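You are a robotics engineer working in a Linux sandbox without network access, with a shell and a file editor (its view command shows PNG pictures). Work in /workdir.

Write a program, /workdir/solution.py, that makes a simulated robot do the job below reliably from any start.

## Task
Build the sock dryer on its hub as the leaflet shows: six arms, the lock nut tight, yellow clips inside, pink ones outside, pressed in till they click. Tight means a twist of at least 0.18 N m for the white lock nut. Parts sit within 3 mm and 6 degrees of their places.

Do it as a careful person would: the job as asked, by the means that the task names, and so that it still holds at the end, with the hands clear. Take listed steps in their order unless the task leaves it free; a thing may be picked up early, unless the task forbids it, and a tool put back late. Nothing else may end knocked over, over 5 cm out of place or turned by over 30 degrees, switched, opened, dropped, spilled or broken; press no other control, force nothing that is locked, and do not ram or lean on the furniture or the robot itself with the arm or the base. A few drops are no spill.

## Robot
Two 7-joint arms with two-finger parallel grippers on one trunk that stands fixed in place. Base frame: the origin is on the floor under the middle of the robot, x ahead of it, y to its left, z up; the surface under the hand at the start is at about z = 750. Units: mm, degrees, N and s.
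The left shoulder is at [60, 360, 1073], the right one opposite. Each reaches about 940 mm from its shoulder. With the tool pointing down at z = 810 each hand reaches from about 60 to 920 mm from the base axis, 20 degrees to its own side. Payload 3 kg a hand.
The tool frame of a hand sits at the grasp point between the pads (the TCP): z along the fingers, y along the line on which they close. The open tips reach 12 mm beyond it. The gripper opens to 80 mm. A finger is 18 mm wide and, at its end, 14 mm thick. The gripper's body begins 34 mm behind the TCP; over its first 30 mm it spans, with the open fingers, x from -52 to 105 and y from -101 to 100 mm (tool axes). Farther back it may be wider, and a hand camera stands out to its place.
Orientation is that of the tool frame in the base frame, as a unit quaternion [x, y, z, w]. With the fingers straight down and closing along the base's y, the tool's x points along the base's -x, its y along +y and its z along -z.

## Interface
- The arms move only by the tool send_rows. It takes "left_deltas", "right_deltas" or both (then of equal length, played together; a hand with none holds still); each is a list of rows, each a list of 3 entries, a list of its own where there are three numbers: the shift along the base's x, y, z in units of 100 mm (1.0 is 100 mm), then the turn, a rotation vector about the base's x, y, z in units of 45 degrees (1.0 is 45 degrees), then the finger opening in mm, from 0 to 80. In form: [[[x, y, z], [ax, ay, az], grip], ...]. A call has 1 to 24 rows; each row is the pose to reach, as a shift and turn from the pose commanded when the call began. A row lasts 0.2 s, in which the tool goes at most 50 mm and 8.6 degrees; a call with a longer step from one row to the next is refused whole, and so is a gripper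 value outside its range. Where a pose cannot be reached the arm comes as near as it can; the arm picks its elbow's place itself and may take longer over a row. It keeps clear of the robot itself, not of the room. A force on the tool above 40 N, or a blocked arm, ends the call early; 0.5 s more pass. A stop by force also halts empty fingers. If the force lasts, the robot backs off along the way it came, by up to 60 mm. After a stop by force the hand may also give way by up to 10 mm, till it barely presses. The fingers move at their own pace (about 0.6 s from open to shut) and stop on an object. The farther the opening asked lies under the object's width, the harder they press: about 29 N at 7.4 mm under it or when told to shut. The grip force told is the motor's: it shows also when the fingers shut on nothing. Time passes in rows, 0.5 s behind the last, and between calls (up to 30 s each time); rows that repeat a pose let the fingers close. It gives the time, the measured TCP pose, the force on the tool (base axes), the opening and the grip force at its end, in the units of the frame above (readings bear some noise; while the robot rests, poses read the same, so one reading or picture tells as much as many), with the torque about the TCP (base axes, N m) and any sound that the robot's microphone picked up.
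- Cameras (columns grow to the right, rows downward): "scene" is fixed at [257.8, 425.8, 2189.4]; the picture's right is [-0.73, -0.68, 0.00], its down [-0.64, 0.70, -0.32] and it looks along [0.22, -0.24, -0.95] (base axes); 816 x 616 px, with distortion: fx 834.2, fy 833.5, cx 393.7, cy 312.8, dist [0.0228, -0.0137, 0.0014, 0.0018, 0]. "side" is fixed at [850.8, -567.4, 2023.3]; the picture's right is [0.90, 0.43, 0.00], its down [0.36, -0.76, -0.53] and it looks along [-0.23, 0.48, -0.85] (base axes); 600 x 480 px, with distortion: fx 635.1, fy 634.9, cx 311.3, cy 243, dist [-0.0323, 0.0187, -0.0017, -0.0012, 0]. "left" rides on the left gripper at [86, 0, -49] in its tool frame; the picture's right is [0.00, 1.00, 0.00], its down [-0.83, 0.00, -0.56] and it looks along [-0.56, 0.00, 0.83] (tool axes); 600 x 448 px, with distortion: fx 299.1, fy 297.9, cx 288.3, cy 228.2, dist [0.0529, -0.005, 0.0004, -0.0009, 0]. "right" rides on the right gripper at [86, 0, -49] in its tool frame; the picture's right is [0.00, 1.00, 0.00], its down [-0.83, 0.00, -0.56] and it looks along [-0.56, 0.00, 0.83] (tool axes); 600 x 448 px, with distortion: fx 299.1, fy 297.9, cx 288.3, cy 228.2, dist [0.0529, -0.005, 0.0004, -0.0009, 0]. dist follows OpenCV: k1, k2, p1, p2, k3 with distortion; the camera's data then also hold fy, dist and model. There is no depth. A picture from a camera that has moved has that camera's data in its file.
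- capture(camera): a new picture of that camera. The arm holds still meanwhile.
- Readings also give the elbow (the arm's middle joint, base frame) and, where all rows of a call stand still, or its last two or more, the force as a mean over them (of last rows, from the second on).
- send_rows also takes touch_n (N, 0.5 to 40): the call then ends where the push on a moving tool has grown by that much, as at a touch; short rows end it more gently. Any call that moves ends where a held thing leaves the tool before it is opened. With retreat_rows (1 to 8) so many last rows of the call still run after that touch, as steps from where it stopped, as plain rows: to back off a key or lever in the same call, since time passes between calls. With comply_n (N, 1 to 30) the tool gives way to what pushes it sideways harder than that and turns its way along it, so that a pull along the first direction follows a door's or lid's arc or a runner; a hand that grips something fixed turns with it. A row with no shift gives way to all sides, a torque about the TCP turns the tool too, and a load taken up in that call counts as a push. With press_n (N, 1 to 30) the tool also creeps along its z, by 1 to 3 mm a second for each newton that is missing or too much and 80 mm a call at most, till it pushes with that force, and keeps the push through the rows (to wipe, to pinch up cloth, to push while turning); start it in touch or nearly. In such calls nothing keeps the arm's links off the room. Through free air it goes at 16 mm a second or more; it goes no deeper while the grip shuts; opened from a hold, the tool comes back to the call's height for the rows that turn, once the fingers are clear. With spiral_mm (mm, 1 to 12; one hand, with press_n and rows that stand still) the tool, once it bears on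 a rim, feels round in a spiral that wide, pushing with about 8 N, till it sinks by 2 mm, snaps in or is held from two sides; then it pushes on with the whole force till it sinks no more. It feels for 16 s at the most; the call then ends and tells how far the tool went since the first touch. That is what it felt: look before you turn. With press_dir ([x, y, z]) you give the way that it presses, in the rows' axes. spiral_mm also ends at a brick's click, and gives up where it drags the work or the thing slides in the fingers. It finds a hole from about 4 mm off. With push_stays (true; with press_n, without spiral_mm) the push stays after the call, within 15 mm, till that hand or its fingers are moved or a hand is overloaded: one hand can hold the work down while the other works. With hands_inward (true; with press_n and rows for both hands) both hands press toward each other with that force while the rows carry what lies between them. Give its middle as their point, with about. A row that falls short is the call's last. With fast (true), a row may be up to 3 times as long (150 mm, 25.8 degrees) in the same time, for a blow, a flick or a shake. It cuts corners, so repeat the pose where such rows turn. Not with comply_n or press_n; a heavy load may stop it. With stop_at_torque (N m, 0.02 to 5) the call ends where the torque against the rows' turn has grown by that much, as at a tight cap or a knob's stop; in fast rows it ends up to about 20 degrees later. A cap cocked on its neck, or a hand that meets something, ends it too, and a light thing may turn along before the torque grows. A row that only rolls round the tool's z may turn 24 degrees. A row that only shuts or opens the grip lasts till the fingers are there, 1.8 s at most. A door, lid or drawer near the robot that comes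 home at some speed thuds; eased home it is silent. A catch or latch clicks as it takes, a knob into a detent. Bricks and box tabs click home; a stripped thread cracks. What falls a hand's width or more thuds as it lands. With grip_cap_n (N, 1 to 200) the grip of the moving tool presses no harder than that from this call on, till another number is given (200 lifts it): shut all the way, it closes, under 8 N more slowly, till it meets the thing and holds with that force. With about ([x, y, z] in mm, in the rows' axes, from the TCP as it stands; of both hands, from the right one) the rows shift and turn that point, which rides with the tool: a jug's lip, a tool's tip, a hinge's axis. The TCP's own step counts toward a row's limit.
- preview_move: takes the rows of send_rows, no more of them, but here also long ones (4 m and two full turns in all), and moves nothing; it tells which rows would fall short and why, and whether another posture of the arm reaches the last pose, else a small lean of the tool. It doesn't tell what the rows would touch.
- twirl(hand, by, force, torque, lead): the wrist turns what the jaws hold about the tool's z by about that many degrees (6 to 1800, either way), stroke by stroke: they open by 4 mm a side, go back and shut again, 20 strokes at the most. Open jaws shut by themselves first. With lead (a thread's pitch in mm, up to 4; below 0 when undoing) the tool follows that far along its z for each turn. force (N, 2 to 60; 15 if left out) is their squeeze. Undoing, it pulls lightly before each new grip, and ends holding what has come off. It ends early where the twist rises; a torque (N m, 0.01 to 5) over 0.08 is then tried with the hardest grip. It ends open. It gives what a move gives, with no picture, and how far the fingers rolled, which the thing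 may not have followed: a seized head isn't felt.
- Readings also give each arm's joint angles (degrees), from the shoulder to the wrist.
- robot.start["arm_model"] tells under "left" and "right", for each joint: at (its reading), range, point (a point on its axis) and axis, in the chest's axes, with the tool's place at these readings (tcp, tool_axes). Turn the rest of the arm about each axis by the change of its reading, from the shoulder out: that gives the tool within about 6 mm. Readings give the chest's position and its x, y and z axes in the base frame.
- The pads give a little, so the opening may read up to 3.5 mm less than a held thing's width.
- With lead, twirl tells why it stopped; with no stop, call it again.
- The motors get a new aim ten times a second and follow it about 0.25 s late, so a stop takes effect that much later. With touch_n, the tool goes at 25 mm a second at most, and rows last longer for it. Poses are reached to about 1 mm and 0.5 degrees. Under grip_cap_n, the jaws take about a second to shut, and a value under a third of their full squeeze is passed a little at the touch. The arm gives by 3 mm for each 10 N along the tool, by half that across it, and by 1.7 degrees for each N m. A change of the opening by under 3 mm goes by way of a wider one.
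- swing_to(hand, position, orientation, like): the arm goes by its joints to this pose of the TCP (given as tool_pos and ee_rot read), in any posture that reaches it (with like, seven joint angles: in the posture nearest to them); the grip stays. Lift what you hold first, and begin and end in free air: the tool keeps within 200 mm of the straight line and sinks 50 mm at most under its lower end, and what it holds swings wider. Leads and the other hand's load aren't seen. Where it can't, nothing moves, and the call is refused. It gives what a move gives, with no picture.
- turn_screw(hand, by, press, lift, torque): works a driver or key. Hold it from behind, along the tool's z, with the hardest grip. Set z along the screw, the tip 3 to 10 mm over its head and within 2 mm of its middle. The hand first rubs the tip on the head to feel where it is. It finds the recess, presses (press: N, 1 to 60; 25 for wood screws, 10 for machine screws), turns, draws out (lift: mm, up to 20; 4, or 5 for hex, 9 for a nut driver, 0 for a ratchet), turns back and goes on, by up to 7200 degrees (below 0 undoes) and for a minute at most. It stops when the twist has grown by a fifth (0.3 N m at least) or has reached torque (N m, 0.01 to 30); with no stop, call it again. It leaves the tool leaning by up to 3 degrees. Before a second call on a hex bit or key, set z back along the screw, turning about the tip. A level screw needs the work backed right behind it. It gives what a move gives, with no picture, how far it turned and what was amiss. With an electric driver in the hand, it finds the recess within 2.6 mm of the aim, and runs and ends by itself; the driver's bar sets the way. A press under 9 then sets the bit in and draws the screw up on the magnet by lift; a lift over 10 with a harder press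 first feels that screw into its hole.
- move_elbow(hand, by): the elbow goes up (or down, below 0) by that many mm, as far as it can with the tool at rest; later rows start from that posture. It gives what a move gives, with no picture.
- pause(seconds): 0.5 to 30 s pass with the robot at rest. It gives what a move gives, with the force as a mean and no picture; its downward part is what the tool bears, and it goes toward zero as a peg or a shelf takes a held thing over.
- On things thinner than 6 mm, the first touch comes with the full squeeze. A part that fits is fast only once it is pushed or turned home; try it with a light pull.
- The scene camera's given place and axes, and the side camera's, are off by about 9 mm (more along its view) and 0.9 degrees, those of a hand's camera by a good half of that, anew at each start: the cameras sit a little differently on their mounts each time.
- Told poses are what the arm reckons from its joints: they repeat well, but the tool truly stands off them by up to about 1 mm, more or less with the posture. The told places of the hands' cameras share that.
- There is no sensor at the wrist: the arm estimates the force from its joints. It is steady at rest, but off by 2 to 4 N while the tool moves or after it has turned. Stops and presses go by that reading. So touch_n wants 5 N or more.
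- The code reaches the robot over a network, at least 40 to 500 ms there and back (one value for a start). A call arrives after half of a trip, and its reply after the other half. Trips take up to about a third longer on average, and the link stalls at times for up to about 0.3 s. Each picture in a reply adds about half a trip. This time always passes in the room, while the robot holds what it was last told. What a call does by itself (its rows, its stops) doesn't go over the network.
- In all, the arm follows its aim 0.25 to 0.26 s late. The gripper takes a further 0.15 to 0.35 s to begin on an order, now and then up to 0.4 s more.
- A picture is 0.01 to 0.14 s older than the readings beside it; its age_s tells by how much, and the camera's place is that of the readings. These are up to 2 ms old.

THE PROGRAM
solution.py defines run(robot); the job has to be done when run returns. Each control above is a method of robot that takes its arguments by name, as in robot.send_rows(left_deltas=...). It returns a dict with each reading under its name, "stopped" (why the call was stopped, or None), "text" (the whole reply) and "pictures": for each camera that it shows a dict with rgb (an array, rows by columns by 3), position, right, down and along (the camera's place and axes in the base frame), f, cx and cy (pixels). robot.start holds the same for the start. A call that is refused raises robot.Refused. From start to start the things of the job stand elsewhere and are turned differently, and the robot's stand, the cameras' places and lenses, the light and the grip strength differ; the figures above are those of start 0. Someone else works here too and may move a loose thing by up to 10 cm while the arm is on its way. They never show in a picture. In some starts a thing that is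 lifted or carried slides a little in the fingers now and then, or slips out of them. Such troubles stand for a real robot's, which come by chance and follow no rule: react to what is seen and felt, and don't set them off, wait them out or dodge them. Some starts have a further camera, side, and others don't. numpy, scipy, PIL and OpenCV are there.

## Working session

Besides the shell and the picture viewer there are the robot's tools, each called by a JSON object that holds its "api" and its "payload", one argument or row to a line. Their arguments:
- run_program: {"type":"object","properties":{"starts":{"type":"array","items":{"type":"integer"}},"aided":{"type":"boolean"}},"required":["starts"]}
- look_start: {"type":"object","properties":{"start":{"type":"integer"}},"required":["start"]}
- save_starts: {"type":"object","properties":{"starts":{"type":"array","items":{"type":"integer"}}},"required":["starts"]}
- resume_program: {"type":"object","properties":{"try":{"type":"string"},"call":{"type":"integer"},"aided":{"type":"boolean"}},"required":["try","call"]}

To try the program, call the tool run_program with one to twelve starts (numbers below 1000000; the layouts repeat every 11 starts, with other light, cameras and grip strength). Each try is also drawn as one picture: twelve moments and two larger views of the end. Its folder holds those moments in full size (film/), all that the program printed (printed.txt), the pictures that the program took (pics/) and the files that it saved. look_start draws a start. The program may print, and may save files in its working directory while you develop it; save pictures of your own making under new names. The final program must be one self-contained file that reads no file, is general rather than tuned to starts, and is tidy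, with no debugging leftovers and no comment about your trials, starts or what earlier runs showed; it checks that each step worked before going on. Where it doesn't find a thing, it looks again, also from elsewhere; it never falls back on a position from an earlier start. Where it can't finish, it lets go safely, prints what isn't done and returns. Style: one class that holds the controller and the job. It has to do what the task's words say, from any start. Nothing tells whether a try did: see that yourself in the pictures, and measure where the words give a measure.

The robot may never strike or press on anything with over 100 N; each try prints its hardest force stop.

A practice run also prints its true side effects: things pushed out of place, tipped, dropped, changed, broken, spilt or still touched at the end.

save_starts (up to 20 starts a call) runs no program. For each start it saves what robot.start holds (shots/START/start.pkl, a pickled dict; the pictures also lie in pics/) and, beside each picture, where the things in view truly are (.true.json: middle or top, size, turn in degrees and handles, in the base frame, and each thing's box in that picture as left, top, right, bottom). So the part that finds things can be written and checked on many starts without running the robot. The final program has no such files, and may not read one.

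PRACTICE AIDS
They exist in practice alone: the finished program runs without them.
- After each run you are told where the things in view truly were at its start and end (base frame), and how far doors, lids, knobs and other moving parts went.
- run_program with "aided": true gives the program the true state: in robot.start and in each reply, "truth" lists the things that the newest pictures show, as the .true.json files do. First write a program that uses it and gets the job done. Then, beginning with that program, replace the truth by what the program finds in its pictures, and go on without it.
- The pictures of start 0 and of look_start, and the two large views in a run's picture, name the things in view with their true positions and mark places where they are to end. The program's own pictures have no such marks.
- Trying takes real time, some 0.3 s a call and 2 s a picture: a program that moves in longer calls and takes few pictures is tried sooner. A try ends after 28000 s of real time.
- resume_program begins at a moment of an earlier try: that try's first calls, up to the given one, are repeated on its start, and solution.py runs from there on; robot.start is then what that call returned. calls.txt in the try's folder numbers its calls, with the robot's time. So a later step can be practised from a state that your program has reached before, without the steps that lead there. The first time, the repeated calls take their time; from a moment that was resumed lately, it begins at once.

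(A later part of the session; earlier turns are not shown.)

```bash
cd /workdir; cat src/a_geom.py src/b_models.py
```

```text
"""Builds the sock dryer on its hub: six arms, the lock nut, six yellow clips, six pink clips.

Lengths are in mm and angles in degrees. A pose is a 4 x 4 matrix in the base frame. Every part is a
union of convex solids, which serves both to fit it to pictures and to keep the hands clear of it.
"""
from contextlib import suppress
from itertools import product
from types import SimpleNamespace

import cv2
import numpy as np
from scipy.optimize import linear_sum_assignment
from scipy.spatial import ConvexHull, cKDTree
from scipy.spatial.transform import Rotation


# ---------------------------------------------------------------- poses

def shift(x=0.0, y=0.0, z=0.0):
    pose = np.eye(4)
    pose[:3, 3] = x, y, z
    return pose


def turn(axis, angle):
    i, j = {"x": (1, 2), "y": (2, 0), "z": (0, 1)}[axis]
    pose = np.eye(4)
    pose[i, i] = pose[j, j] = np.cos(np.radians(angle))
    pose[j, i] = np.sin(np.radians(angle))
    pose[i, j] = -pose[j, i]
    return pose


def from_vector(vector):
    """The pose of a shift and a rotation vector."""
    pose = shift(*vector[:3])
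    pose[:3, :3] = cv2.Rodrigues(np.radians(np.asarray(vector[3:], float)))[0]
    return pose


def to_vector(pose):
    return np.r_[pose[:3, 3], Rotation.from_matrix(pose[:3, :3]).as_rotvec(degrees=True)]


def inverse(pose):
    return np.linalg.inv(pose)


def apply(pose, points):
    return np.asarray(points, float) @ pose[:3, :3].T + pose[:3, 3]


def unit(vectors):
    return vectors / np.maximum(np.linalg.norm(vectors, axis=-1, keepdims=True), 1e-9)


def wrap(angle, period=360.0):
    return (angle + period / 2) % period - period / 2


def bearing(vector):
    return float(np.degrees(np.arctan2(vector[1], vector[0])))


def angle_between(a, b):
    return float(np.degrees(np.arccos(np.clip(unit(np.asarray(a, float)) @ unit(np.asarray(b, float)), -1, 1))))


def gap(a, b):
    """Distance and angle between two poses."""
    vector = to_vector(inverse(a) @ b)
    return np.linalg.norm(vector[:3]), np.linalg.norm(vector[3:])


# ---------------------------------------------------------------- shapes

def ring(radius, z, x=0.0, sides=24):
    angles = 2 * np.pi * (np.arange(sides) + 0.5) / sides
    radius *= 3 / (1 + 2 * np.cos(np.pi / sides))
    return np.c_[x + radius * np.cos(angles), radius * np.sin(angles), np.full(sides, z)]


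def drum(radius, low, high, x=0.0, sides=24):
    return np.vstack([ring(radius, low, x, sides), ring(radius, high, x, sides)])


def box(xs, ys, zs):
    return np.array(list(product(xs, ys, zs)), float)


def make_shape(solids, rims=(), spacing=2.0):
    """Face planes and edge samples of convex solids. rims: (ring, side it is seen from) of holes."""
    planes, edges = [], []
    for number, corners in enumerate(solids):
        hull = ConvexHull(corners)
        planes.append(np.unique(hull.equations.round(6), axis=0))
        for face, (triangle, others) in enumerate(zip(hull.simplices, hull.neighbors)):
            for k, other in enumerate(others):
                normals = hull.equations[[face, other], :3]
                if other > face and normals[0] @ normals[1] < 0.9999:
                    edges.append((*corners[np.delete(triangle, k)], *normals, number))
    for points, side in rims:
        edges += [(a, b, [0, 0, side], [0, 0, side], -1) for a, b in zip(points, np.roll(points, 1, 0))]
    rows = []
    for a, b, first, second, number in edges:
        count = max(1, round(np.linalg.norm(b - a) / spacing))
        rows += [np.r_[a + (b - a) * (k + 0.5) / count, unit(b - a), first, second, number] for k in range(count)]
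    rows = np.array(rows)
    for number, faces in enumerate(planes):
        buried = (rows[:, :3] @ faces[:, :3].T + faces[:, 3]).max(1) < 0.45
        rows = rows[~buried | (rows[:, 12] == number) | (rows[:, 12] < 0)]
    cloud = rows[np.unique((rows[:, :3] / 4).round(), axis=0, return_index=True)[1], :3]
    return SimpleNamespace(solids=solids, planes=planes, cloud=cloud, points=rows[:, :3],
                           boxes=np.array([(corners.min(0), corners.max(0)) for corners in solids]),
                           along=rows[:, 3:6], first=rows[:, 6:9], second=rows[:, 9:12],
                           sharp=(rows[:, 12] < 0) | ((rows[:, 6:9] * rows[:, 9:12]).sum(1) < 0.8))


def entry(faces, eye, points):
    """Where the sight lines to the points enter a solid, as a share of their length; infinite if they miss it."""
    slope = (points - eye) @ faces[:, :3].T
    slope[np.abs(slope) < 1e-9] = 1e-9
    cut = -(faces[:, :3] @ eye + faces[:, 3]) / slope
    enter, leave = np.where(slope < 0, cut, 0).max(1), np.where(slope > 0, cut, np.inf).min(1)
    return np.where(enter < leave, enter, np.inf)


def blocked(shape, eye, points, reach):
    """Whether the shape lies on the sight lines to the points, within reach times their length."""
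    return np.min([entry(faces, eye, points) for faces in shape.planes], 0) < reach


def visible_edges(shape, eye):
    """The edge samples seen from eye (shape frame), and which of them lie on the outline."""
    sight = unit(eye - shape.points)
    first, second = (shape.first * sight).sum(1) > 0, (shape.second * sight).sum(1) > 0
    index = np.flatnonzero((first != second) | (first & second & shape.sharp))
    lifted = shape.points[index] + 0.3 * unit(shape.first[index] + shape.second[index])
    seen = ~blocked(shape, eye, lifted, 1.0)
    return index[seen], ~blocked(shape, eye, lifted[seen], np.inf)


# ---------------------------------------------------------------- the kit and the hand

TABLE_Z = 750.0
FREE_Z = TABLE_Z + 320
JIG_HEIGHT, JIG_RADIUS, JIG_THICKNESS = 78.0, 157.0, 12.0
STUD_TOP, THREAD_LEAD, NUT_TORQUE = 31.7, 2.5, 0.34
ARM_RADIUS, PIN_RADIUS, ARM_TOP, ROOT_TOP = 85.0, 29.0, 15.5, 15.9
NUT_DRAG = 1.2  # how far the nut swings the arms about their pins as it is screwed down
HOLE_AT = {"yellow": 0.0, "pink": 52.0}
PEG_LENGTH, RACK_TOP = 9.0, 16.0
DOWN = turn("y", 180)
PAD = shift(z=3)
LIMB_RADIUS = 62.0
SIGHT = 520.0
DETOUR = 60.0
PLAIN = SimpleNamespace(pitches=(12, 24), skews=(), spare=1.0)
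USUAL = SimpleNamespace(pitches=(12, 24, 34, 44), skews=(15, 30, 45), spare=1.0)
TIGHT = SimpleNamespace(pitches=(6, 12, 18, 24, 30, 37, 44), skews=(10, 20, 30, 38, 45), spare=0.3)
PATIENCE, STRAY = 14, 2.3
FLAT, SNUG = (8, 8, 0.01, 0.01, 0.01, 25), (0.8, 0.8, 0.01, 0.01, 0.01, 3)
HANDS = {"left": 1, "right": -1}


def hub_shape(*stand):
    """The origin is on the top of the round stand; x runs along a slot."""
    outline = [(21.1, 2.0, 14.9), (41.5, 13.8, 14.9), (43.0, 8.0, 14.9)]
    outline += [(x, y, z) for x, y in ((19.4, 2.8), (40.7, 15.1), (43.0, 8.0)) for z in (3.9, 11.2)]
    wedge = [(x, side * y, z) for x, y, z in outline for side in (1, -1)]
    stud = np.vstack([drum(6.75, 3.9, STUD_TOP - 1.5), ring(5.45, STUD_TOP)])
    solids = [*stand, drum(44, 0, 3.9, sides=48), stud]
    solids += [apply(turn("z", 30 + 60 * k), wedge) for k in range(6)]
    return make_shape(solids, [(apply(turn("z", 60 * k), ring(1.45, 13, 29, 8)), 1) for k in range(6)], 3.0)


def arm_shape():
    """The origin is under the inner hole; x points to the outer end."""
    solids = [box((-64, -39), (-7, 7), (3.9, ROOT_TOP)), box((-39, 52), (-7, 7), (0, ARM_TOP)),
              drum(10.45, 0, ARM_TOP), drum(10.45, 0, ARM_TOP, 52)]
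    holes = [(2.8, 3.9, ROOT_TOP, -56), (3.2, 0, ARM_TOP, 0), (3.2, 0, ARM_TOP, 52)]
    return make_shape(solids, [(ring(radius, z, x, 16), side) for radius, low, high, x in holes
                               for z, side in ((low, -1), (high, 1))])


def clip_shape():
    """The origin is under the collar, the peg points down and the tails spread along x."""
    def slab(outline):
        return np.array([(x, y, z) for x, z in outline for y in (-6, 6)], float)

    tail = ((11.4, 7.5), (8.4, 7.5), (1, 28), (1, 29.5), (6.6, 29.5))
    solids = [slab([(side * x, z) for x, z in tail]) for side in (1, -1)]
    solids += [slab([(side * x, z) for x, z in ((6.6, 29.5), (6, 41.5), (3.4, 54)) for side in (1, -1)]),
               drum(6.5, 0, 2, sides=20), drum(1.8, 2, 29.5, sides=12),
               np.vstack([drum(2.9, 3 - PEG_LENGTH, 0, sides=12), ring(1.8, -PEG_LENGTH, sides=12)])]
    return make_shape(solids, spacing=1.5)


def leaflet_face(across, up):
    """Points on the leaflet's sloping face. The origin is the middle of its foot."""
    return np.array([(0.49 * b, a, 0.87 * b) for a in across for b in up])


def patch(half, z, spacing):
    steps = np.arange(-half, half + 0.1, spacing)
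    return box(steps, steps, [z])


def hand_boxes(opening):
    """Lower and upper corners, in the tool frame, of boxes round the fingers (six) and the hand."""
    finger = np.array([[(-9, 0, -6), (9, 14, 12)], [(-10, 8, -16), (10, 21, -6)], [(-11, 12, -34), (11, 26, -16)]])
    finger = finger + [0, opening / 2, 0]
    body = [[(-22, -102, -112), (22, 101, -34)], [(-52, -16, -82), (-22, 16, -49)],
            [(68, -16, -84), (106, 16, -49)], [(22, -6, -98), (75, 6, -68)], [(-46, -46, -260), (46, 46, -108)]]
    return np.concatenate([finger, np.sort(finger * [1, -1, 1], axis=1), body])


def site(point, yaw, width, cost=0, slack=16, skew=0, play=0, rolls=(), over=2.5, seats=True):
    """A place to grip a part, the fingers closing along yaw from slack more than its width.

    The hand may come in askew by up to skew, or rolled; shutting it then turns the part, all but the play.
    The fingertips stay over what the part lies on. seats tells whether it can be mounted from this grip."""
    return SimpleNamespace(point=point, axis=turn("z", yaw)[:3, 0], width=width, cost=cost, slack=slack,
                           skew=skew, play=play, rolls=rolls, over=over, seats=seats)


HUB = hub_shape()
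JIG = hub_shape(drum(JIG_RADIUS, -JIG_THICKNESS, 0, sides=96))
STAND = make_shape([drum(JIG_RADIUS, -JIG_THICKNESS, 0)], spacing=20.0)
CLIP = clip_shape()
LEAFLET = make_shape([np.vstack([box((0, 294), (-214, 214), [0]), leaflet_face((-214, 214), [304])])], spacing=8.0)
NUT = make_shape([drum(29, 0, 3.2, sides=48), drum(17.9, 3.2, 20.2, sides=36)])
ARM_SITES = [site((-24, 0, 11.7), 90, 14, skew=45), site((26, 0, 11.7), 90, 14, cost=15, skew=30),
             site((-50, 0, 11.7), 90, 14, cost=25, skew=20, seats=False),
             site((0, 0, 11.7), 90, 21, cost=30, skew=45, play=15, seats=False),
             site((52, 0, 11.7), 90, 21, cost=35, skew=20, play=15, seats=False)]
CLIP_SITES = [site((0, 0, 38 + higher), yaw, width, cost + 3 * higher, slack=10, play=play) for higher in (0, 5)
              for yaw, width, cost, play in ((90, 12, 0, 0), (0, 13, 15, 0), (43, 17.5, 35, 5), (137, 17.5, 35, 5))]
NUT_SITES = [site((0, 0, 15), yaw, 36, slack=16, rolls=(-12, -7, 7, 12), over=3.5) for yaw in range(0, 180, 15)]
CLIP_TRAITS = dict(shape=CLIP, count=6, stands=RACK_TOP, middle=(0, 0, 27), size=(12, 12), yaws=(0, 60, 120),
                   sites=CLIP_SITES, alike=(0, 180), hover=17.0)
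KINDS = {
    "arm": SimpleNamespace(name="arm", shape=arm_shape(), colour="teal", count=6, stands=0.0, middle=(-1, 0, 8),
                           size=(126, 15), yaws=(0, 180), sites=ARM_SITES, alike=(0,), hover=20.0),
    "nut": SimpleNamespace(name="lock nut", shape=NUT, colour="white", count=1, stands=0.0, middle=(0, 0, 8),
                           size=(50, 50), yaws=(0,), alike=range(0, 360, 30), hover=14.0,
                           sites=NUT_SITES),
    "yellow": SimpleNamespace(name="yellow clip", colour="yellow", **CLIP_TRAITS),
    "pink": SimpleNamespace(name="pink clip", colour="pink", **CLIP_TRAITS),
}


def make_seats():
    """The places of the parts in the leaflet's order, each relative to the hub or to the arm on another seat."""
    def seat(name, local, base=None):
        return SimpleNamespace(kind=KINDS[name], local=local, base=base, part=None, final=True, cost=0.0)

    arms = [seat("arm", turn("z", angle) @ shift(ARM_RADIUS)) for angle in range(0, 360, 60)]
    clips = [seat(name, shift(along, 0, ARM_TOP), arm) for name, along in HOLE_AT.items() for arm in arms]
    return arms + [seat("nut", shift(z=STUD_TOP))] + clips


def swung(pose, angle):
    """An arm's pose, turned about its pin."""
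    return pose @ shift(PIN_RADIUS - ARM_RADIUS) @ turn("z", angle) @ shift(ARM_RADIUS - PIN_RADIUS)
```

```bash
cd /workdir; cat src/c_vision.py src/d_kin.py
```

```text
# ---------------------------------------------------------------- pictures

def make_shot(picture, mount=None):
    """A picture with its camera. mount corrects the told pose of the camera."""
    told = shift(*picture["position"])
    left, _, right = np.linalg.svd(np.array([picture["right"], picture["down"], picture["along"]], float).T)
    told[:3, :3] = left @ right
    rgb = cv2.GaussianBlur(np.asarray(picture["rgb"], np.float32), (0, 0), 0.7)
    return SimpleNamespace(told=told, pose=told if mount is None else told @ mount, rgb=rgb, masks={},
                           focal=np.array([picture["f"], picture.get("fy", picture["f"])], float),
                           centre=np.array([picture["cx"], picture["cy"]], float),
                           dist=np.r_[picture.get("dist", []), np.zeros(5)][:5],
                           hidden=np.zeros(rgb.shape[:2], np.uint8))


def project(shot, points):
    local = (np.asarray(points, float) - shot.pose[:3, 3]) @ shot.pose[:3, :3]
    depth = np.maximum(local[..., 2], 1e-3)
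    x, y = np.clip(local[..., 0] / depth, -2, 2), np.clip(local[..., 1] / depth, -2, 2)
    k1, k2, p1, p2, k3 = shot.dist
    r = np.minimum(x * x + y * y, 2.5)
    gain = 1 + r * (k1 + r * (k2 + r * k3))
    bent = [x * gain + 2 * p1 * x * y + p2 * (r + 2 * x * x), y * gain + p1 * (r + 2 * y * y) + 2 * p2 * x * y]
    return np.stack(bent, -1) * shot.focal + shot.centre


def sample(image, pixels, outside=0):
    """The image at a list or a grid of pixels."""
    grid = np.asarray(pixels, np.float32)
    if grid.ndim == 2:
        return sample(image, grid[None], outside)[0] if len(grid) else np.zeros((0,) + image.shape[2:])
    return cv2.remap(image, grid, None, cv2.INTER_LINEAR, borderValue=outside)


def silhouette(shot, shape, pose, grow=0):
    mask = np.zeros(shot.hidden.shape, np.uint8)
    for corners in shape.solids:
        points = apply(pose, corners)
        ahead = (points - shot.pose[:3, 3]) @ shot.pose[:3, 2] > 5
        if ahead.sum() > 2:
            hull = cv2.convexHull((project(shot, points[ahead]) * 8).astype(np.int32))
            cv2.fillConvexPoly(mask, hull, 1, shift=3)
    return cv2.dilate(mask, np.ones((2 * grow + 1,) * 2, np.uint8)) if grow else mask


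def match_edges(shot, shape, pose, reach, colour=None):
    """Looks across each visible edge for its place in the picture, up to reach pixels away.

    With a colour it takes only the outline and looks for the end of that colour's mask."""
    index, outline = visible_edges(shape, apply(inverse(pose), shot.pose[:3, 3]))
    if colour:
        index = index[outline]
    points = apply(pose, shape.points[index])
    pixels = project(shot, points)
    keep = np.all((pixels > 6) & (pixels < np.array(shot.hidden.shape[::-1]) - 7), 1)
    keep &= sample(shot.hidden, pixels, 1) == 0
    index, points, pixels = index[keep], points[keep], pixels[keep]
    along = unit(project(shot, points + 0.2 * shape.along[index] @ pose[:3, :3].T) - pixels)
    across = along[:, ::-1] * [1, -1]
    outward = project(shot, points + 0.2 * (shape.first + shape.second)[index] @ pose[:3, :3].T) - pixels
    across[(across * outward).sum(1) < 0] *= -1
    found = SimpleNamespace(shot=shot, points=shape.points[index], across=across, pixels=pixels, weight=np.zeros(0))
    if not len(index):
        return found
    steps = np.arange(-reach - 1.5, reach + 1.6, 0.5)
    grid = pixels[:, None] + steps[None, :, None] * across[:, None]
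    image = shot.masks[colour] if colour else shot.rgb
    profile = sum(sample(image, grid + side * along[:, None]) for side in (-0.8, 0.8)) / 2
    slope = profile[:, :-2] - profile[:, 2:]
    slope = (slope[:, :-2] + 2 * slope[:, 1:-1] + slope[:, 2:]) / 4
    strength = np.maximum(slope, 0) * 60 if colour else np.linalg.norm(slope, axis=2)
    before, middle, after = strength[:, :-2], strength[:, 1:-1], strength[:, 2:]
    steps = steps[3:-3]
    merit = np.where((middle >= before) & (middle > after) & (middle > 3.5),
                     np.sqrt(middle) * np.exp(-0.5 * (steps / reach) ** 2), 0)
    at = np.arange(len(index)), merit.argmax(1)
    bend = np.minimum(before[at] - 2 * middle[at] + after[at], -1e-6)
    offset = steps[at[1]] + np.clip(0.25 * (before[at] - after[at]) / bend, -0.25, 0.25)
    found.pixels = pixels + offset[:, None] * across
    found.weight = np.where(merit[at] > 0, np.minimum(middle[at] / 15, 1), 0)
    return found


def misfit(found, pose):
    return ((project(found.shot, apply(pose, found.points)) - found.pixels) * found.across).sum(1)


def improve(residuals, weight, guess, spread, scale, rounds=2):
    """Robust Gauss-Newton steps; spread is how far each unknown is expected to lie from zero."""
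    prior = 1 / np.asarray(spread, float) ** 2
    for _ in range(rounds):
        error = residuals(guess)
        slopes = np.array([residuals(guess + step) - error for step in 0.01 * np.eye(len(guess))]) / 0.01
        weighted = slopes * weight / (1 + (error / scale) ** 2)
        guess = guess - np.linalg.solve(weighted @ slopes.T + np.diag(prior), weighted @ error + prior * guess)
    return guess


def fit(shots, shape, pose, frame, spread, colour=None, coarse=(), fine=(3, 2, 2)):
    """Moves a shape along and about the axes of frame till its edges lie on those of the pictures.

    Returns the pose and the share of its edges that the pictures confirm."""
    rest, change = inverse(frame) @ pose, np.zeros(6)
    for reach, mask in [(reach, colour) for reach in coarse] + [(reach, None) for reach in fine]:
        found = [match_edges(shot, shape, frame @ from_vector(change) @ rest, reach, mask) for shot in shots]
        weight = np.concatenate([each.weight for each in found])
        if len(weight) < 12:
            return pose, 0.0

        def residuals(vector):
            moved = frame @ from_vector(vector) @ rest
            return np.concatenate([misfit(each, moved) for each in found])

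        change = improve(residuals, weight, change, spread, reach / 3)
    agreement = np.exp(-0.5 * (residuals(change) / 0.8) ** 2) * (weight > 0)
    return frame @ from_vector(change) @ rest, float(agreement.mean())


def tints(shot):
    """Logarithms of red and of blue over green, which shade and exposure hardly change."""
    red, green, blue = np.log(shot.rgb + 3).transpose(2, 0, 1)
    return red - green, blue - green


def colour_cast(shot):
    """The camera's colour cast, told by the wood and by the bench's mat."""
    red, blue = tints(shot)
    lit = (shot.rgb[..., 1] > 40) & (shot.rgb.max(2) < 250)
    wood = lit & (red > 0.1) & (red < 0.4) & (blue < -0.22) & (blue > -0.65)
    mat = lit & (red < -0.55) & (np.abs(blue + 0.05) < 0.17)
    return np.array([np.median(red[wood]) - 0.225 if wood.sum() > 3000 else np.nan,
                     np.median(blue[mat]) + 0.035 if mat.sum() > 15000 else np.nan])


def add_masks(shot, cast, on_wood=False):
    """Sorts the pixels by colour. Where wood is known to be the background, any cool tint is teal."""
    red, blue = (tint - offset for tint, offset in zip(tints(shot), cast))
    bright = shot.rgb.max(2)
    teal = (red < -0.5) & (blue > 0.025) & (bright > 20) | (red < -0.3) & (blue > 0.04) & (bright > 140)
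    yellow = (blue < -0.42 - 1.2 * red) & (blue < -0.6) | (blue < -0.25 - 2.2 * red) & (blue < -0.42) & (bright > 170)
    masks = {"wood": (red > 0.1) & (red < 0.45) & (blue < -0.2) & (blue > -0.7),
             "mat": (red < -0.25) & (blue < 0.025) & (blue > -0.2),
             "teal": teal & (blue < 0.22) | on_wood & (red < -0.22),
             "white": (np.abs(red) < 0.12) & (np.abs(blue) < 0.16) & (bright > 55),
             "yellow": (red > 0) & (red < 0.36) & yellow & (bright > 25),
             "pink": (red > 0.36) & (blue > -0.08) & (bright > 30)}
    shot.masks = {name: mask.astype(np.float32) for name, mask in masks.items()}


def coverage(shot, shape, pose, colour):
    """Of a shape's silhouette: the share in view, the share of that in colour, and the colour round it."""
    pixels = project(shot, apply(pose, shape.points))
    in_view = float(np.mean(sample(shot.hidden, pixels, 1) == 0))
    if in_view == 0:
        return 0.0, 0.0, 1.0
    inside = silhouette(shot, shape, pose)
    around = cv2.dilate(inside, np.ones((9, 9), np.uint8)) - cv2.dilate(inside, np.ones((3, 3), np.uint8))
    shares = [cv2.mean(shot.masks[colour], area & ~shot.hidden)[0] for area in (inside, around)]
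    return in_view, *shares


def sight_lines(shot, pixels):
    matrix = np.array([[shot.focal[0], 0, shot.centre[0]], [0, shot.focal[1], shot.centre[1]], [0, 0, 1]])
    flat = cv2.undistortPoints(np.asarray(pixels, float).reshape(-1, 1, 2), matrix, shot.dist)[:, 0]
    return unit(np.c_[flat, np.ones(len(flat))]) @ shot.pose[:3, :3].T


def ground(shot, pixels, z):
    """Where the sight lines of pixels meet the level z, at most 2.5 m away."""
    rays = sight_lines(shot, pixels)
    length = np.minimum((z - shot.pose[2, 3]) / np.minimum(rays[:, 2], -1e-3), 2500)
    return shot.pose[:3, 3] + rays * length[:, None]


def shadow(shot, shape, pose):
    """The coarse silhouette of a large shape, which may reach behind the camera."""
    rows, columns = shot.hidden.shape
    pixels = np.stack(np.meshgrid(np.arange(1.5, columns, 4), np.arange(1.5, rows, 4)), -1)
    eye = apply(inverse(pose), shot.pose[:3, 3])
    mask = blocked(shape, eye, eye + sight_lines(shot, pixels) @ pose[:3, :3], np.inf).reshape(pixels.shape[:2])
    return cv2.dilate(cv2.resize(mask.astype(np.uint8), (columns, rows)), np.ones((5, 5), np.uint8))


def vote(shots, colour, levels, low, high, size, cell=2.0, most=8):
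    """Places between the corners low and high where, seen from above, a bar of this size has the colour.

    Returns (score, pose) pairs, the best first."""
    length, width = size
    half = int((length / 2 + 22) / cell) + 1
    xs, ys = (np.arange(a - half * cell, b + half * cell, cell) for a, b in zip(low[:2], high[:2]))
    grid = np.stack(np.meshgrid(xs, ys, [0.0], indexing="ij"), -1)[:, :, 0]
    evidence = np.zeros(grid.shape[:2] + (2,), np.float32)
    for shot, z in product(shots, levels):
        pixels = project(shot, grid + [0, 0, z])
        known = sample(shot.hidden, pixels, 1) == 0
        evidence += np.dstack([sample(shot.masks[colour], pixels) * known, known]) / len(levels)
    dx, dy = np.mgrid[-half:half + 1, -half:half + 1] * cell
    yaws = np.arange(0, 180, 7.5) if length > width else [0.0]
    scores = []
    for yaw in np.radians(yaws):
        along, across = dx * np.cos(yaw) + dy * np.sin(yaw), dy * np.cos(yaw) - dx * np.sin(yaw)
        distance = np.hypot(np.maximum(np.abs(along) - (length - width) / 2, 0), across) - width / 2
        shares = []
        for area in (distance < 0, (distance > 7) & (distance < 20)):
            mean = cv2.filter2D(evidence, -1, (area / area.sum()).astype(np.float32), borderType=cv2.BORDER_CONSTANT)
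            shares.append(mean[..., 0] / np.maximum(mean[..., 1] + 0.05, 0.6))
        scores.append(shares[0] - shares[1])
    best, which = np.max(scores, 0), np.argmax(scores, 0)
    places = []
    while len(places) < most and best.max() > 0.3:
        at = np.unravel_index(best.argmax(), best.shape)
        pose = shift(*grid[at][:2], np.mean(levels)) @ turn("z", yaws[which[at]])
        places.append((float(best[at]), pose))
        local = apply(inverse(pose), grid)
        best[np.hypot(np.maximum(np.abs(local[..., 0]) - 0.6 * (length - width), 0), local[..., 1]) < width + 8] = 0
    return places


def slot_yaw(shot, frame, radii):
    """How far the hub's slots, empty or with arms in them, are turned in a frame: the wedges are redder."""
    angles = np.radians(np.arange(0, 360, 0.5))
    circle = np.c_[np.cos(angles), np.sin(angles), np.zeros(len(angles))]
    red = sum(sample(shot.rgb, project(shot, apply(frame, radius * circle)))[:, 0] for radius in radii)
    return np.degrees(np.angle(-(red * np.exp(6j * angles)).sum())) / 6


def find_leaflet(shots, jig):
    """The leaflet's pose: white along the border of its face, the mat before and beside its foot."""
    paper = np.vstack([leaflet_face(np.linspace(-200, 200, 11), (8, 25)), leaflet_face((-203, 203), (50, 90, 140))])
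    mat = np.vstack([box((-10, -25), np.linspace(-200, 200, 11), [0]), box((-2, 5, 12), (-232, 232), [0])])
    yaw, out, aside, best = 0.0, 290.0, 0.0, 0.0
    foot = shift(*jig[:3, 3]) @ shift(z=-JIG_HEIGHT)
    for yaws, outs, asides in ((np.arange(-48, 49, 4), np.arange(-130, 131, 10), np.arange(-240, 241, 20)),
                               (np.arange(-4, 4.1, 1), np.arange(-12, 13, 3), np.arange(-40, 41, 5))):
        offsets = box(out + outs, aside + asides, [0])
        for angle in yaw + yaws:
            score = 0
            for colour, points in (("white", paper), ("mat", mat)):
                places = apply(foot @ turn("z", angle), offsets[:, None] + points)
                votes = seen = 0
                for shot in shots:
                    pixels = project(shot, places)
                    known = sample(shot.hidden, pixels, 1) == 0
                    votes, seen = votes + known * (2 * sample(shot.masks[colour], pixels) - 1), seen + known
                score = score + (votes / np.maximum(seen, 1)).mean(1) / 2
            if score.max() > best:
                best, yaw, (out, aside, _) = score.max(), angle, offsets[score.argmax()]
    return foot @ turn("z", yaw) @ shift(out, aside), float(best)



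def stand_places(shots):
    """Places where the pictures show a wooden disc with the mat round it, the likeliest first."""
    level = TABLE_Z + JIG_HEIGHT
    plain = [SimpleNamespace(**{**vars(shot), "hidden": (shot.masks["wood"] + shot.masks["mat"] == 0).astype(np.uint8)})
             for shot in shots]
    places = []
    for score, pose in vote(plain, "wood", [level], (300, -350), (850, 350), (305, 305), 5, 4):
        around = apply(pose, ring(JIG_RADIUS + 30, 0, sides=72))
        mat = np.max([sample(shot.masks["mat"], project(shot, around)) for shot in shots], 0).mean()
        if mat > 0.3:
            places.append((score + mat, pose[:3, 3]))
    return [place for _, place in sorted(places, key=lambda each: -each[0])]


def find_hub(shot, near, spread):
    """The pose of the stand with the hub as one picture shows it, or None."""
    for _, pose in vote([shot], "white", [near[2] + 10], near - spread, near + spread, (84, 84), 1.5, 2):
        pose = shift(z=-10) @ pose @ turn("z", slot_yaw(shot, shift(z=-6) @ pose, (26, 30, 34, 38)))
        pose, _ = fit([shot], HUB, pose, pose, (5, 5, 5, 0.1, 0.1, 5), fine=(6, 4, 2))
        pose, agreement = fit([shot], JIG, pose, pose, (5, 5, 5, 0.7, 0.7, 5), fine=(6, 4, 2, 2))
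        if agreement > 0.62:
            return pose
    return None


def told_mount(tools, cameras):
    """Where the robot reckons the camera on the hand, and by how much its told places stand off that."""
    tools, cameras = np.array(tools), np.array(cameras)
    terms = np.vstack([np.c_[tool[:3, :3], np.eye(3)] for tool in tools] + [0.2 * np.eye(6)[3:]])
    solution = np.linalg.lstsq(terms, np.r_[(cameras - tools)[:, :3, 3].ravel(), 0, 0, 0], rcond=None)[0]
    mount = shift(*solution[:3])
    mount[:3, :3] = Rotation.from_matrix((inverse(tools) @ cameras)[:, :3, :3]).mean().as_matrix()
    return mount, solution[3:]


def true_mount(found, correction, jig):
    """The camera's offset from its told pose, and the stand's pose, from edges found in several pictures."""
    def posed(vector):
        for each, sag in zip(found, vector[12:].reshape(-1, 3)):
            each.shot.pose = shift(*sag) @ correction @ each.shot.told @ from_vector(vector[:6])
        return jig @ from_vector(vector[6:12])

    def residuals(vector):
        pose = posed(vector)
        return np.concatenate([misfit(each, pose) for each in found])

    spread = [5, 5, 5, 0.6, 0.6, 0.6, 30, 30, 0.1, 0.02, 0.02, 10] + [0.06] * 3 * len(found)
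    guess = np.zeros(len(spread))
    for scale in (30, 1, 0.6):
        guess = improve(residuals, np.concatenate([each.weight for each in found]), guess, spread, scale, 3)
        found = [match_edges(each.shot, JIG, posed(guess), 2) for each in found]
    return from_vector(guess[:6]), jig @ shift(*guess[6:9]) @ turn("z", guess[11])


def refit(shot, kind, guesses, spread, frame=None, coarse=(8, 5, 3)):
    """The best fit of a part from several first guesses: its pose, and a score from 0 to 1."""
    best = guesses[0], 0.0
    for guess in guesses:
        about = shift(*apply(guess, kind.middle)) if frame is None else frame
        pose, agreement = fit([shot], kind.shape, guess, about, spread, kind.colour, coarse, (2, 2))
        score = agreement * coverage(shot, kind.shape, pose, kind.colour)[1]
        if score > best[1]:
            best = pose, score
    return best


def guess_poses(shot, kind, floor, unexplained):
    """For each place where the unexplained colour suggests a part on this floor, the poses to try."""
    _, labels, stats, _ = cv2.connectedComponentsWithStats(unexplained)
    for label in 1 + np.flatnonzero((stats[1:, 4] > 60) & (stats[1:, 4] < 60000)):
        pixels = np.argwhere(labels == label)[::5, ::-1]
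        points = ground(shot, pixels, floor + kind.stands + kind.middle[2])
        distance = np.median(np.linalg.norm(points - shot.pose[:3, 3], axis=1))
        if distance > SIGHT or stats[label, 4] * (distance / shot.focal[0]) ** 2 < 0.4 * np.prod(kind.size):
            continue
        levels = floor + kind.stands + kind.middle[2] * np.array([0.3, 0.8, 1.3, 1.8])
        low, high = np.percentile(points, [1, 99], axis=0)
        if max(high - low) < 400:
            for _, place in vote([shot], kind.colour, levels, low, high, kind.size, most=2 * kind.count):
                yield [shift(*place[:2, 3], floor + kind.stands) @ turn("z", bearing(place[:, 0]) + yaw)
                       for yaw in kind.yaws]

# ---------------------------------------------------------------- the robot's arms

def make_chain(start, hand):
    model = start["arm_model"][hand]
    chest, tool = shift(*start["chest position"]), shift(*model["tcp"])
    chest[:3, :3], tool[:3, :3] = np.transpose(start["chest axes"]), np.transpose(model["tool_axes"])
    return SimpleNamespace(at=np.array(model["at"]), limits=np.array(model["range"]), tool=chest @ tool,
                           points=apply(chest, model["point"]), axes=unit(model["axis"] @ chest[:3, :3].T))


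def forward(chain, joints):
    """Tool axes, tool place, joint places and joint axes for each row of joint angles."""
    rotation, offset = np.tile(np.eye(3), (len(joints), 1, 1)), np.zeros((len(joints), 3))
    points, axes = [], []
    for point, axis, angles in zip(chain.points, chain.axes, np.radians(joints - chain.at).T):
        points.append(rotation @ point + offset)
        axes.append(rotation @ axis)
        cross, angles = np.cross(np.eye(3), axis), angles[:, None, None]
        rotation = rotation @ (np.eye(3) + np.sin(angles) * cross + (1 - np.cos(angles)) * (cross @ cross))
        offset = points[-1] - rotation @ point
    return rotation @ chain.tool[:3, :3], rotation @ chain.tool[:3, 3] + offset, np.stack(points, 1), np.stack(axes, 1)


def heading(pose):
    """The turn about the vertical of a tool that points more or less down."""
    return np.degrees(np.arctan2(-pose[..., 1, 0] - pose[..., 0, 1], pose[..., 1, 1] - pose[..., 0, 0]))


def postures(chain, poses, spare=1.0):
    """Joint angles for tool poses, elbow up, and which of them are reached with room to spare."""
    poses = np.array(poses)
    low = chain.limits[:, 0] + [5, 5, 5, 28, 5, 5, 5] + spare * np.array([5, 5, 5, 16, 5, 8, 18])
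    high = chain.limits[:, 1] - 5 - spare * np.array([5, 5, 5, 3, 5, 8, 18])
    sense, middle = np.sign(chain.axes[0, 2]), chain.limits[6].mean()
    wrist = poses[:, :3, 3] - 200 * poses[:, :3, 2] - chain.points[0]
    around = np.degrees(np.arctan2(wrist[:, 1], wrist[:, 0]))
    joints = np.tile([0.0, 25, 0, 105, 0, 50, 0], (len(poses), 1))
    joints[:, 0], joints[:, 6] = sense * around, middle + wrap(sense * (around - heading(poses)) - middle)
    for step in range(24):
        axes, place, points, directions = forward(chain, joints)
        twist = np.cross(axes, poses[:, :3, :3], axis=1).sum(2) / 2
        error = np.c_[(poses[:, :3, 3] - place) / 300, twist]
        slopes = np.concatenate([np.cross(directions, place[:, None] - points) / 300, directions], 2)
        pull = np.diag([0, 0, 0.05 if step < 14 else 0, 0, 0, 0, 0])
        change = np.linalg.solve(slopes @ slopes.transpose(0, 2, 1) + pull + 0.002 * np.eye(7),
                                 slopes @ error[..., None] - (np.radians(joints) @ pull)[..., None])[..., 0]
        change /= np.maximum(np.abs(change).max(1, keepdims=True) / 0.4, 1)
        joints = np.clip(joints + np.degrees(change), low, high)
    aligned = np.einsum("nij,nij->n", axes, poses[:, :3, :3]) > 2.99
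    return joints, aligned & (np.linalg.norm(error, axis=1) < 0.002) & (np.abs(joints[:, 2]) < 25)


def between(a, b, share, yaw=None):
    """A pose part of the way from a to b; with yaw, the tool turns that far about the vertical."""
    spin = yaw or 0.0
    lean = to_vector(inverse(turn("z", spin) @ a) @ b)[3:]
    pose = turn("z", spin * share) @ a @ from_vector(np.r_[0, 0, 0, lean * share])
    pose[:3, 3] = a[:3, 3] + (b[:3, 3] - a[:3, 3]) * share
    return pose


def box_distance(points, boxes):
    """The least distance from points to boxes; below zero if one lies inside."""
    if not len(points):
        return np.inf
    beyond = np.maximum(boxes[:, :1] - points, points - boxes[:, 1:])
    return float((np.linalg.norm(np.maximum(beyond, 0), axis=2) + np.minimum(beyond.max(2), 0)).min())



def box_corners(boxes):
    """The eight corners of each box."""
    return boxes[:, :1] + box((0, 1), (0, 1), (0, 1)) * (boxes[:, 1:] - boxes[:, :1])


def shares(distance, angle, pace=45.0):
    """How much of a move is done after each row; a longer one begins and ends at half speed."""
    count = int(np.ceil(max(distance / pace, angle / 7.4)))
    return np.r_[(np.arange(count) + 0.5) / count, 1] if count > 1 else [1.0]


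def within_reach(chain, pose):
    """The pose, drawn toward or away from the shoulder till the arm is neither stretched nor folded."""
    _, shoulder, _, elbow, _, wrist, flange = chain.points
    span = np.linalg.norm(elbow - shoulder) + np.linalg.norm(wrist - elbow) - 8
    for _ in range(3):
        out = apply(pose, (0, 0, (wrist - chain.tool[:3, 3]) @ chain.tool[:3, 2])) - shoulder
        along = out @ pose[:3, 2]
        across = np.linalg.norm(out - along * pose[:3, 2]) - np.linalg.norm(np.cross(flange - wrist, chain.axes[6]))
        length = np.hypot(along, across)
        pose = shift(*(np.clip(length, 0.42 * span, span) - length) * unit(out[:2])) @ pose
    return pose


def limb_centres(chain, joints):
    """Centres of balls of LIMB_RADIUS that cover the wrist and the forearm."""
    _, _, points, axes = forward(chain, joints)
    wrist, back = points[:, 5], unit(points[:, 3] - points[:, 5])
    return np.stack([wrist + along * back + aside * axes[:, 5]
                     for along, aside in ((0, 0), (0, 65), (0, -65), (90, 65), (90, -65), (180, 0), (270, 0))], 1)


def grasps(kind, pose, floor, choice):
    """The ways to grip a part that lies at this pose, from a PLAIN, USUAL or TIGHT choice.

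    Each has the tool's pose, the way out from it, and hold: the part's pose in the shut hand."""
    for place, sign in product(kind.sites, (1, -1)):
        closing = sign * pose[:3, :3] @ place.axis
        if abs(closing[2]) > 0.55 or (choice is PLAIN and place.cost):
            continue
        down = unit(closing[2] * closing - [0, 0, 1])
        centre, level = shift(*apply(pose, place.point)), np.eye(4)
        level[:3, :3] = np.c_[np.cross(closing, down), closing, down]
        pitches = [0] + [side * pitch for pitch in choice.pitches for side in (1, -1)]
        twists = [(0, 0)] + [(side * skew, 0) for skew in choice.skews if skew <= place.skew for side in (1, -1)]
        twists += [(0, roll) for roll in place.rolls if choice is not PLAIN]
        for pitch, (skew, roll) in product(pitches, twists):
            slant, askew = np.radians(np.abs([pitch, skew]))
            opening = min(80, (place.width + place.slack) / np.cos(askew) + (24 - place.play) * np.tan(askew))
            square = level @ turn("y", pitch) @ inverse(PAD)
            tool = level @ turn("x", roll) @ inverse(level) @ square
            lowest = apply(centre @ tool, box((-9, 9), (-opening / 2 - 14, opening / 2 + 14), [12]))[:, 2].min()
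            raised = centre @ shift(z=max(9 * (np.cos(slant) + np.sin(slant) - 1), floor + place.over - lowest))
            shut = raised @ turn("z", np.clip(skew, -place.play, place.play)) @ square
            tool = raised @ turn("z", skew) @ tool
            yield SimpleNamespace(pose=tool, hold=inverse(shut) @ pose, opening=opening, site=place,
                                  twist=abs(skew) + abs(roll), way=-40 * tool[:3, 2],
                                  seats=place.seats and not roll and not (kind is KINDS["nut"] and pitch),
                                  cost=place.cost + 0.4 * abs(pitch) + 0.012 * pitch ** 2 + 1.2 * abs(skew)
                                  + 4 * abs(roll))


def pushes(kind, pose, floor):
    """The ways to push a lying part aside with shut fingers: the point touched, the direction, the tool's poses."""
    leans = np.array([turn("z", yaw) @ DOWN @ turn("y", pitch) @ turn("x", roll)
                      for yaw, pitch, roll in product(range(0, 360, 20), range(-36, 37, 12), (-14, 0, 14))])
    tips = box((-9, 9), (-14, 14), (0, 12)) @ leans[:, :3, :3].transpose(0, 2, 1)
    for place, sign in product(kind.sites, (1, -1)):
        direction = sign * pose[:3, :3] @ place.axis
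        if abs(direction[2]) < 0.3:
            direction = unit(direction * [1, 1, 0])
            touch = apply(pose, place.point) - direction * place.width / 2
            tools = leans.copy()
            tools[:, :3, 3] = touch - (tips @ direction).max(1)[:, None] * direction
            tools[:, 2, 3] = floor + place.over + 1 - tips[..., 2].min(1)
            yield touch, direction, tools


def pushed(kind, pose, touch, push):
    """About where a push at one point leaves a part."""
    lever = (touch - apply(pose, kind.middle)) * [1, 1, 0]
    angle = np.degrees(np.arctan2(np.cross(lever, push)[2], kind.size[0] ** 2 / 14 + lever @ lever))
    return shift(*touch + push) @ turn("z", angle) @ shift(*-touch) @ pose
```

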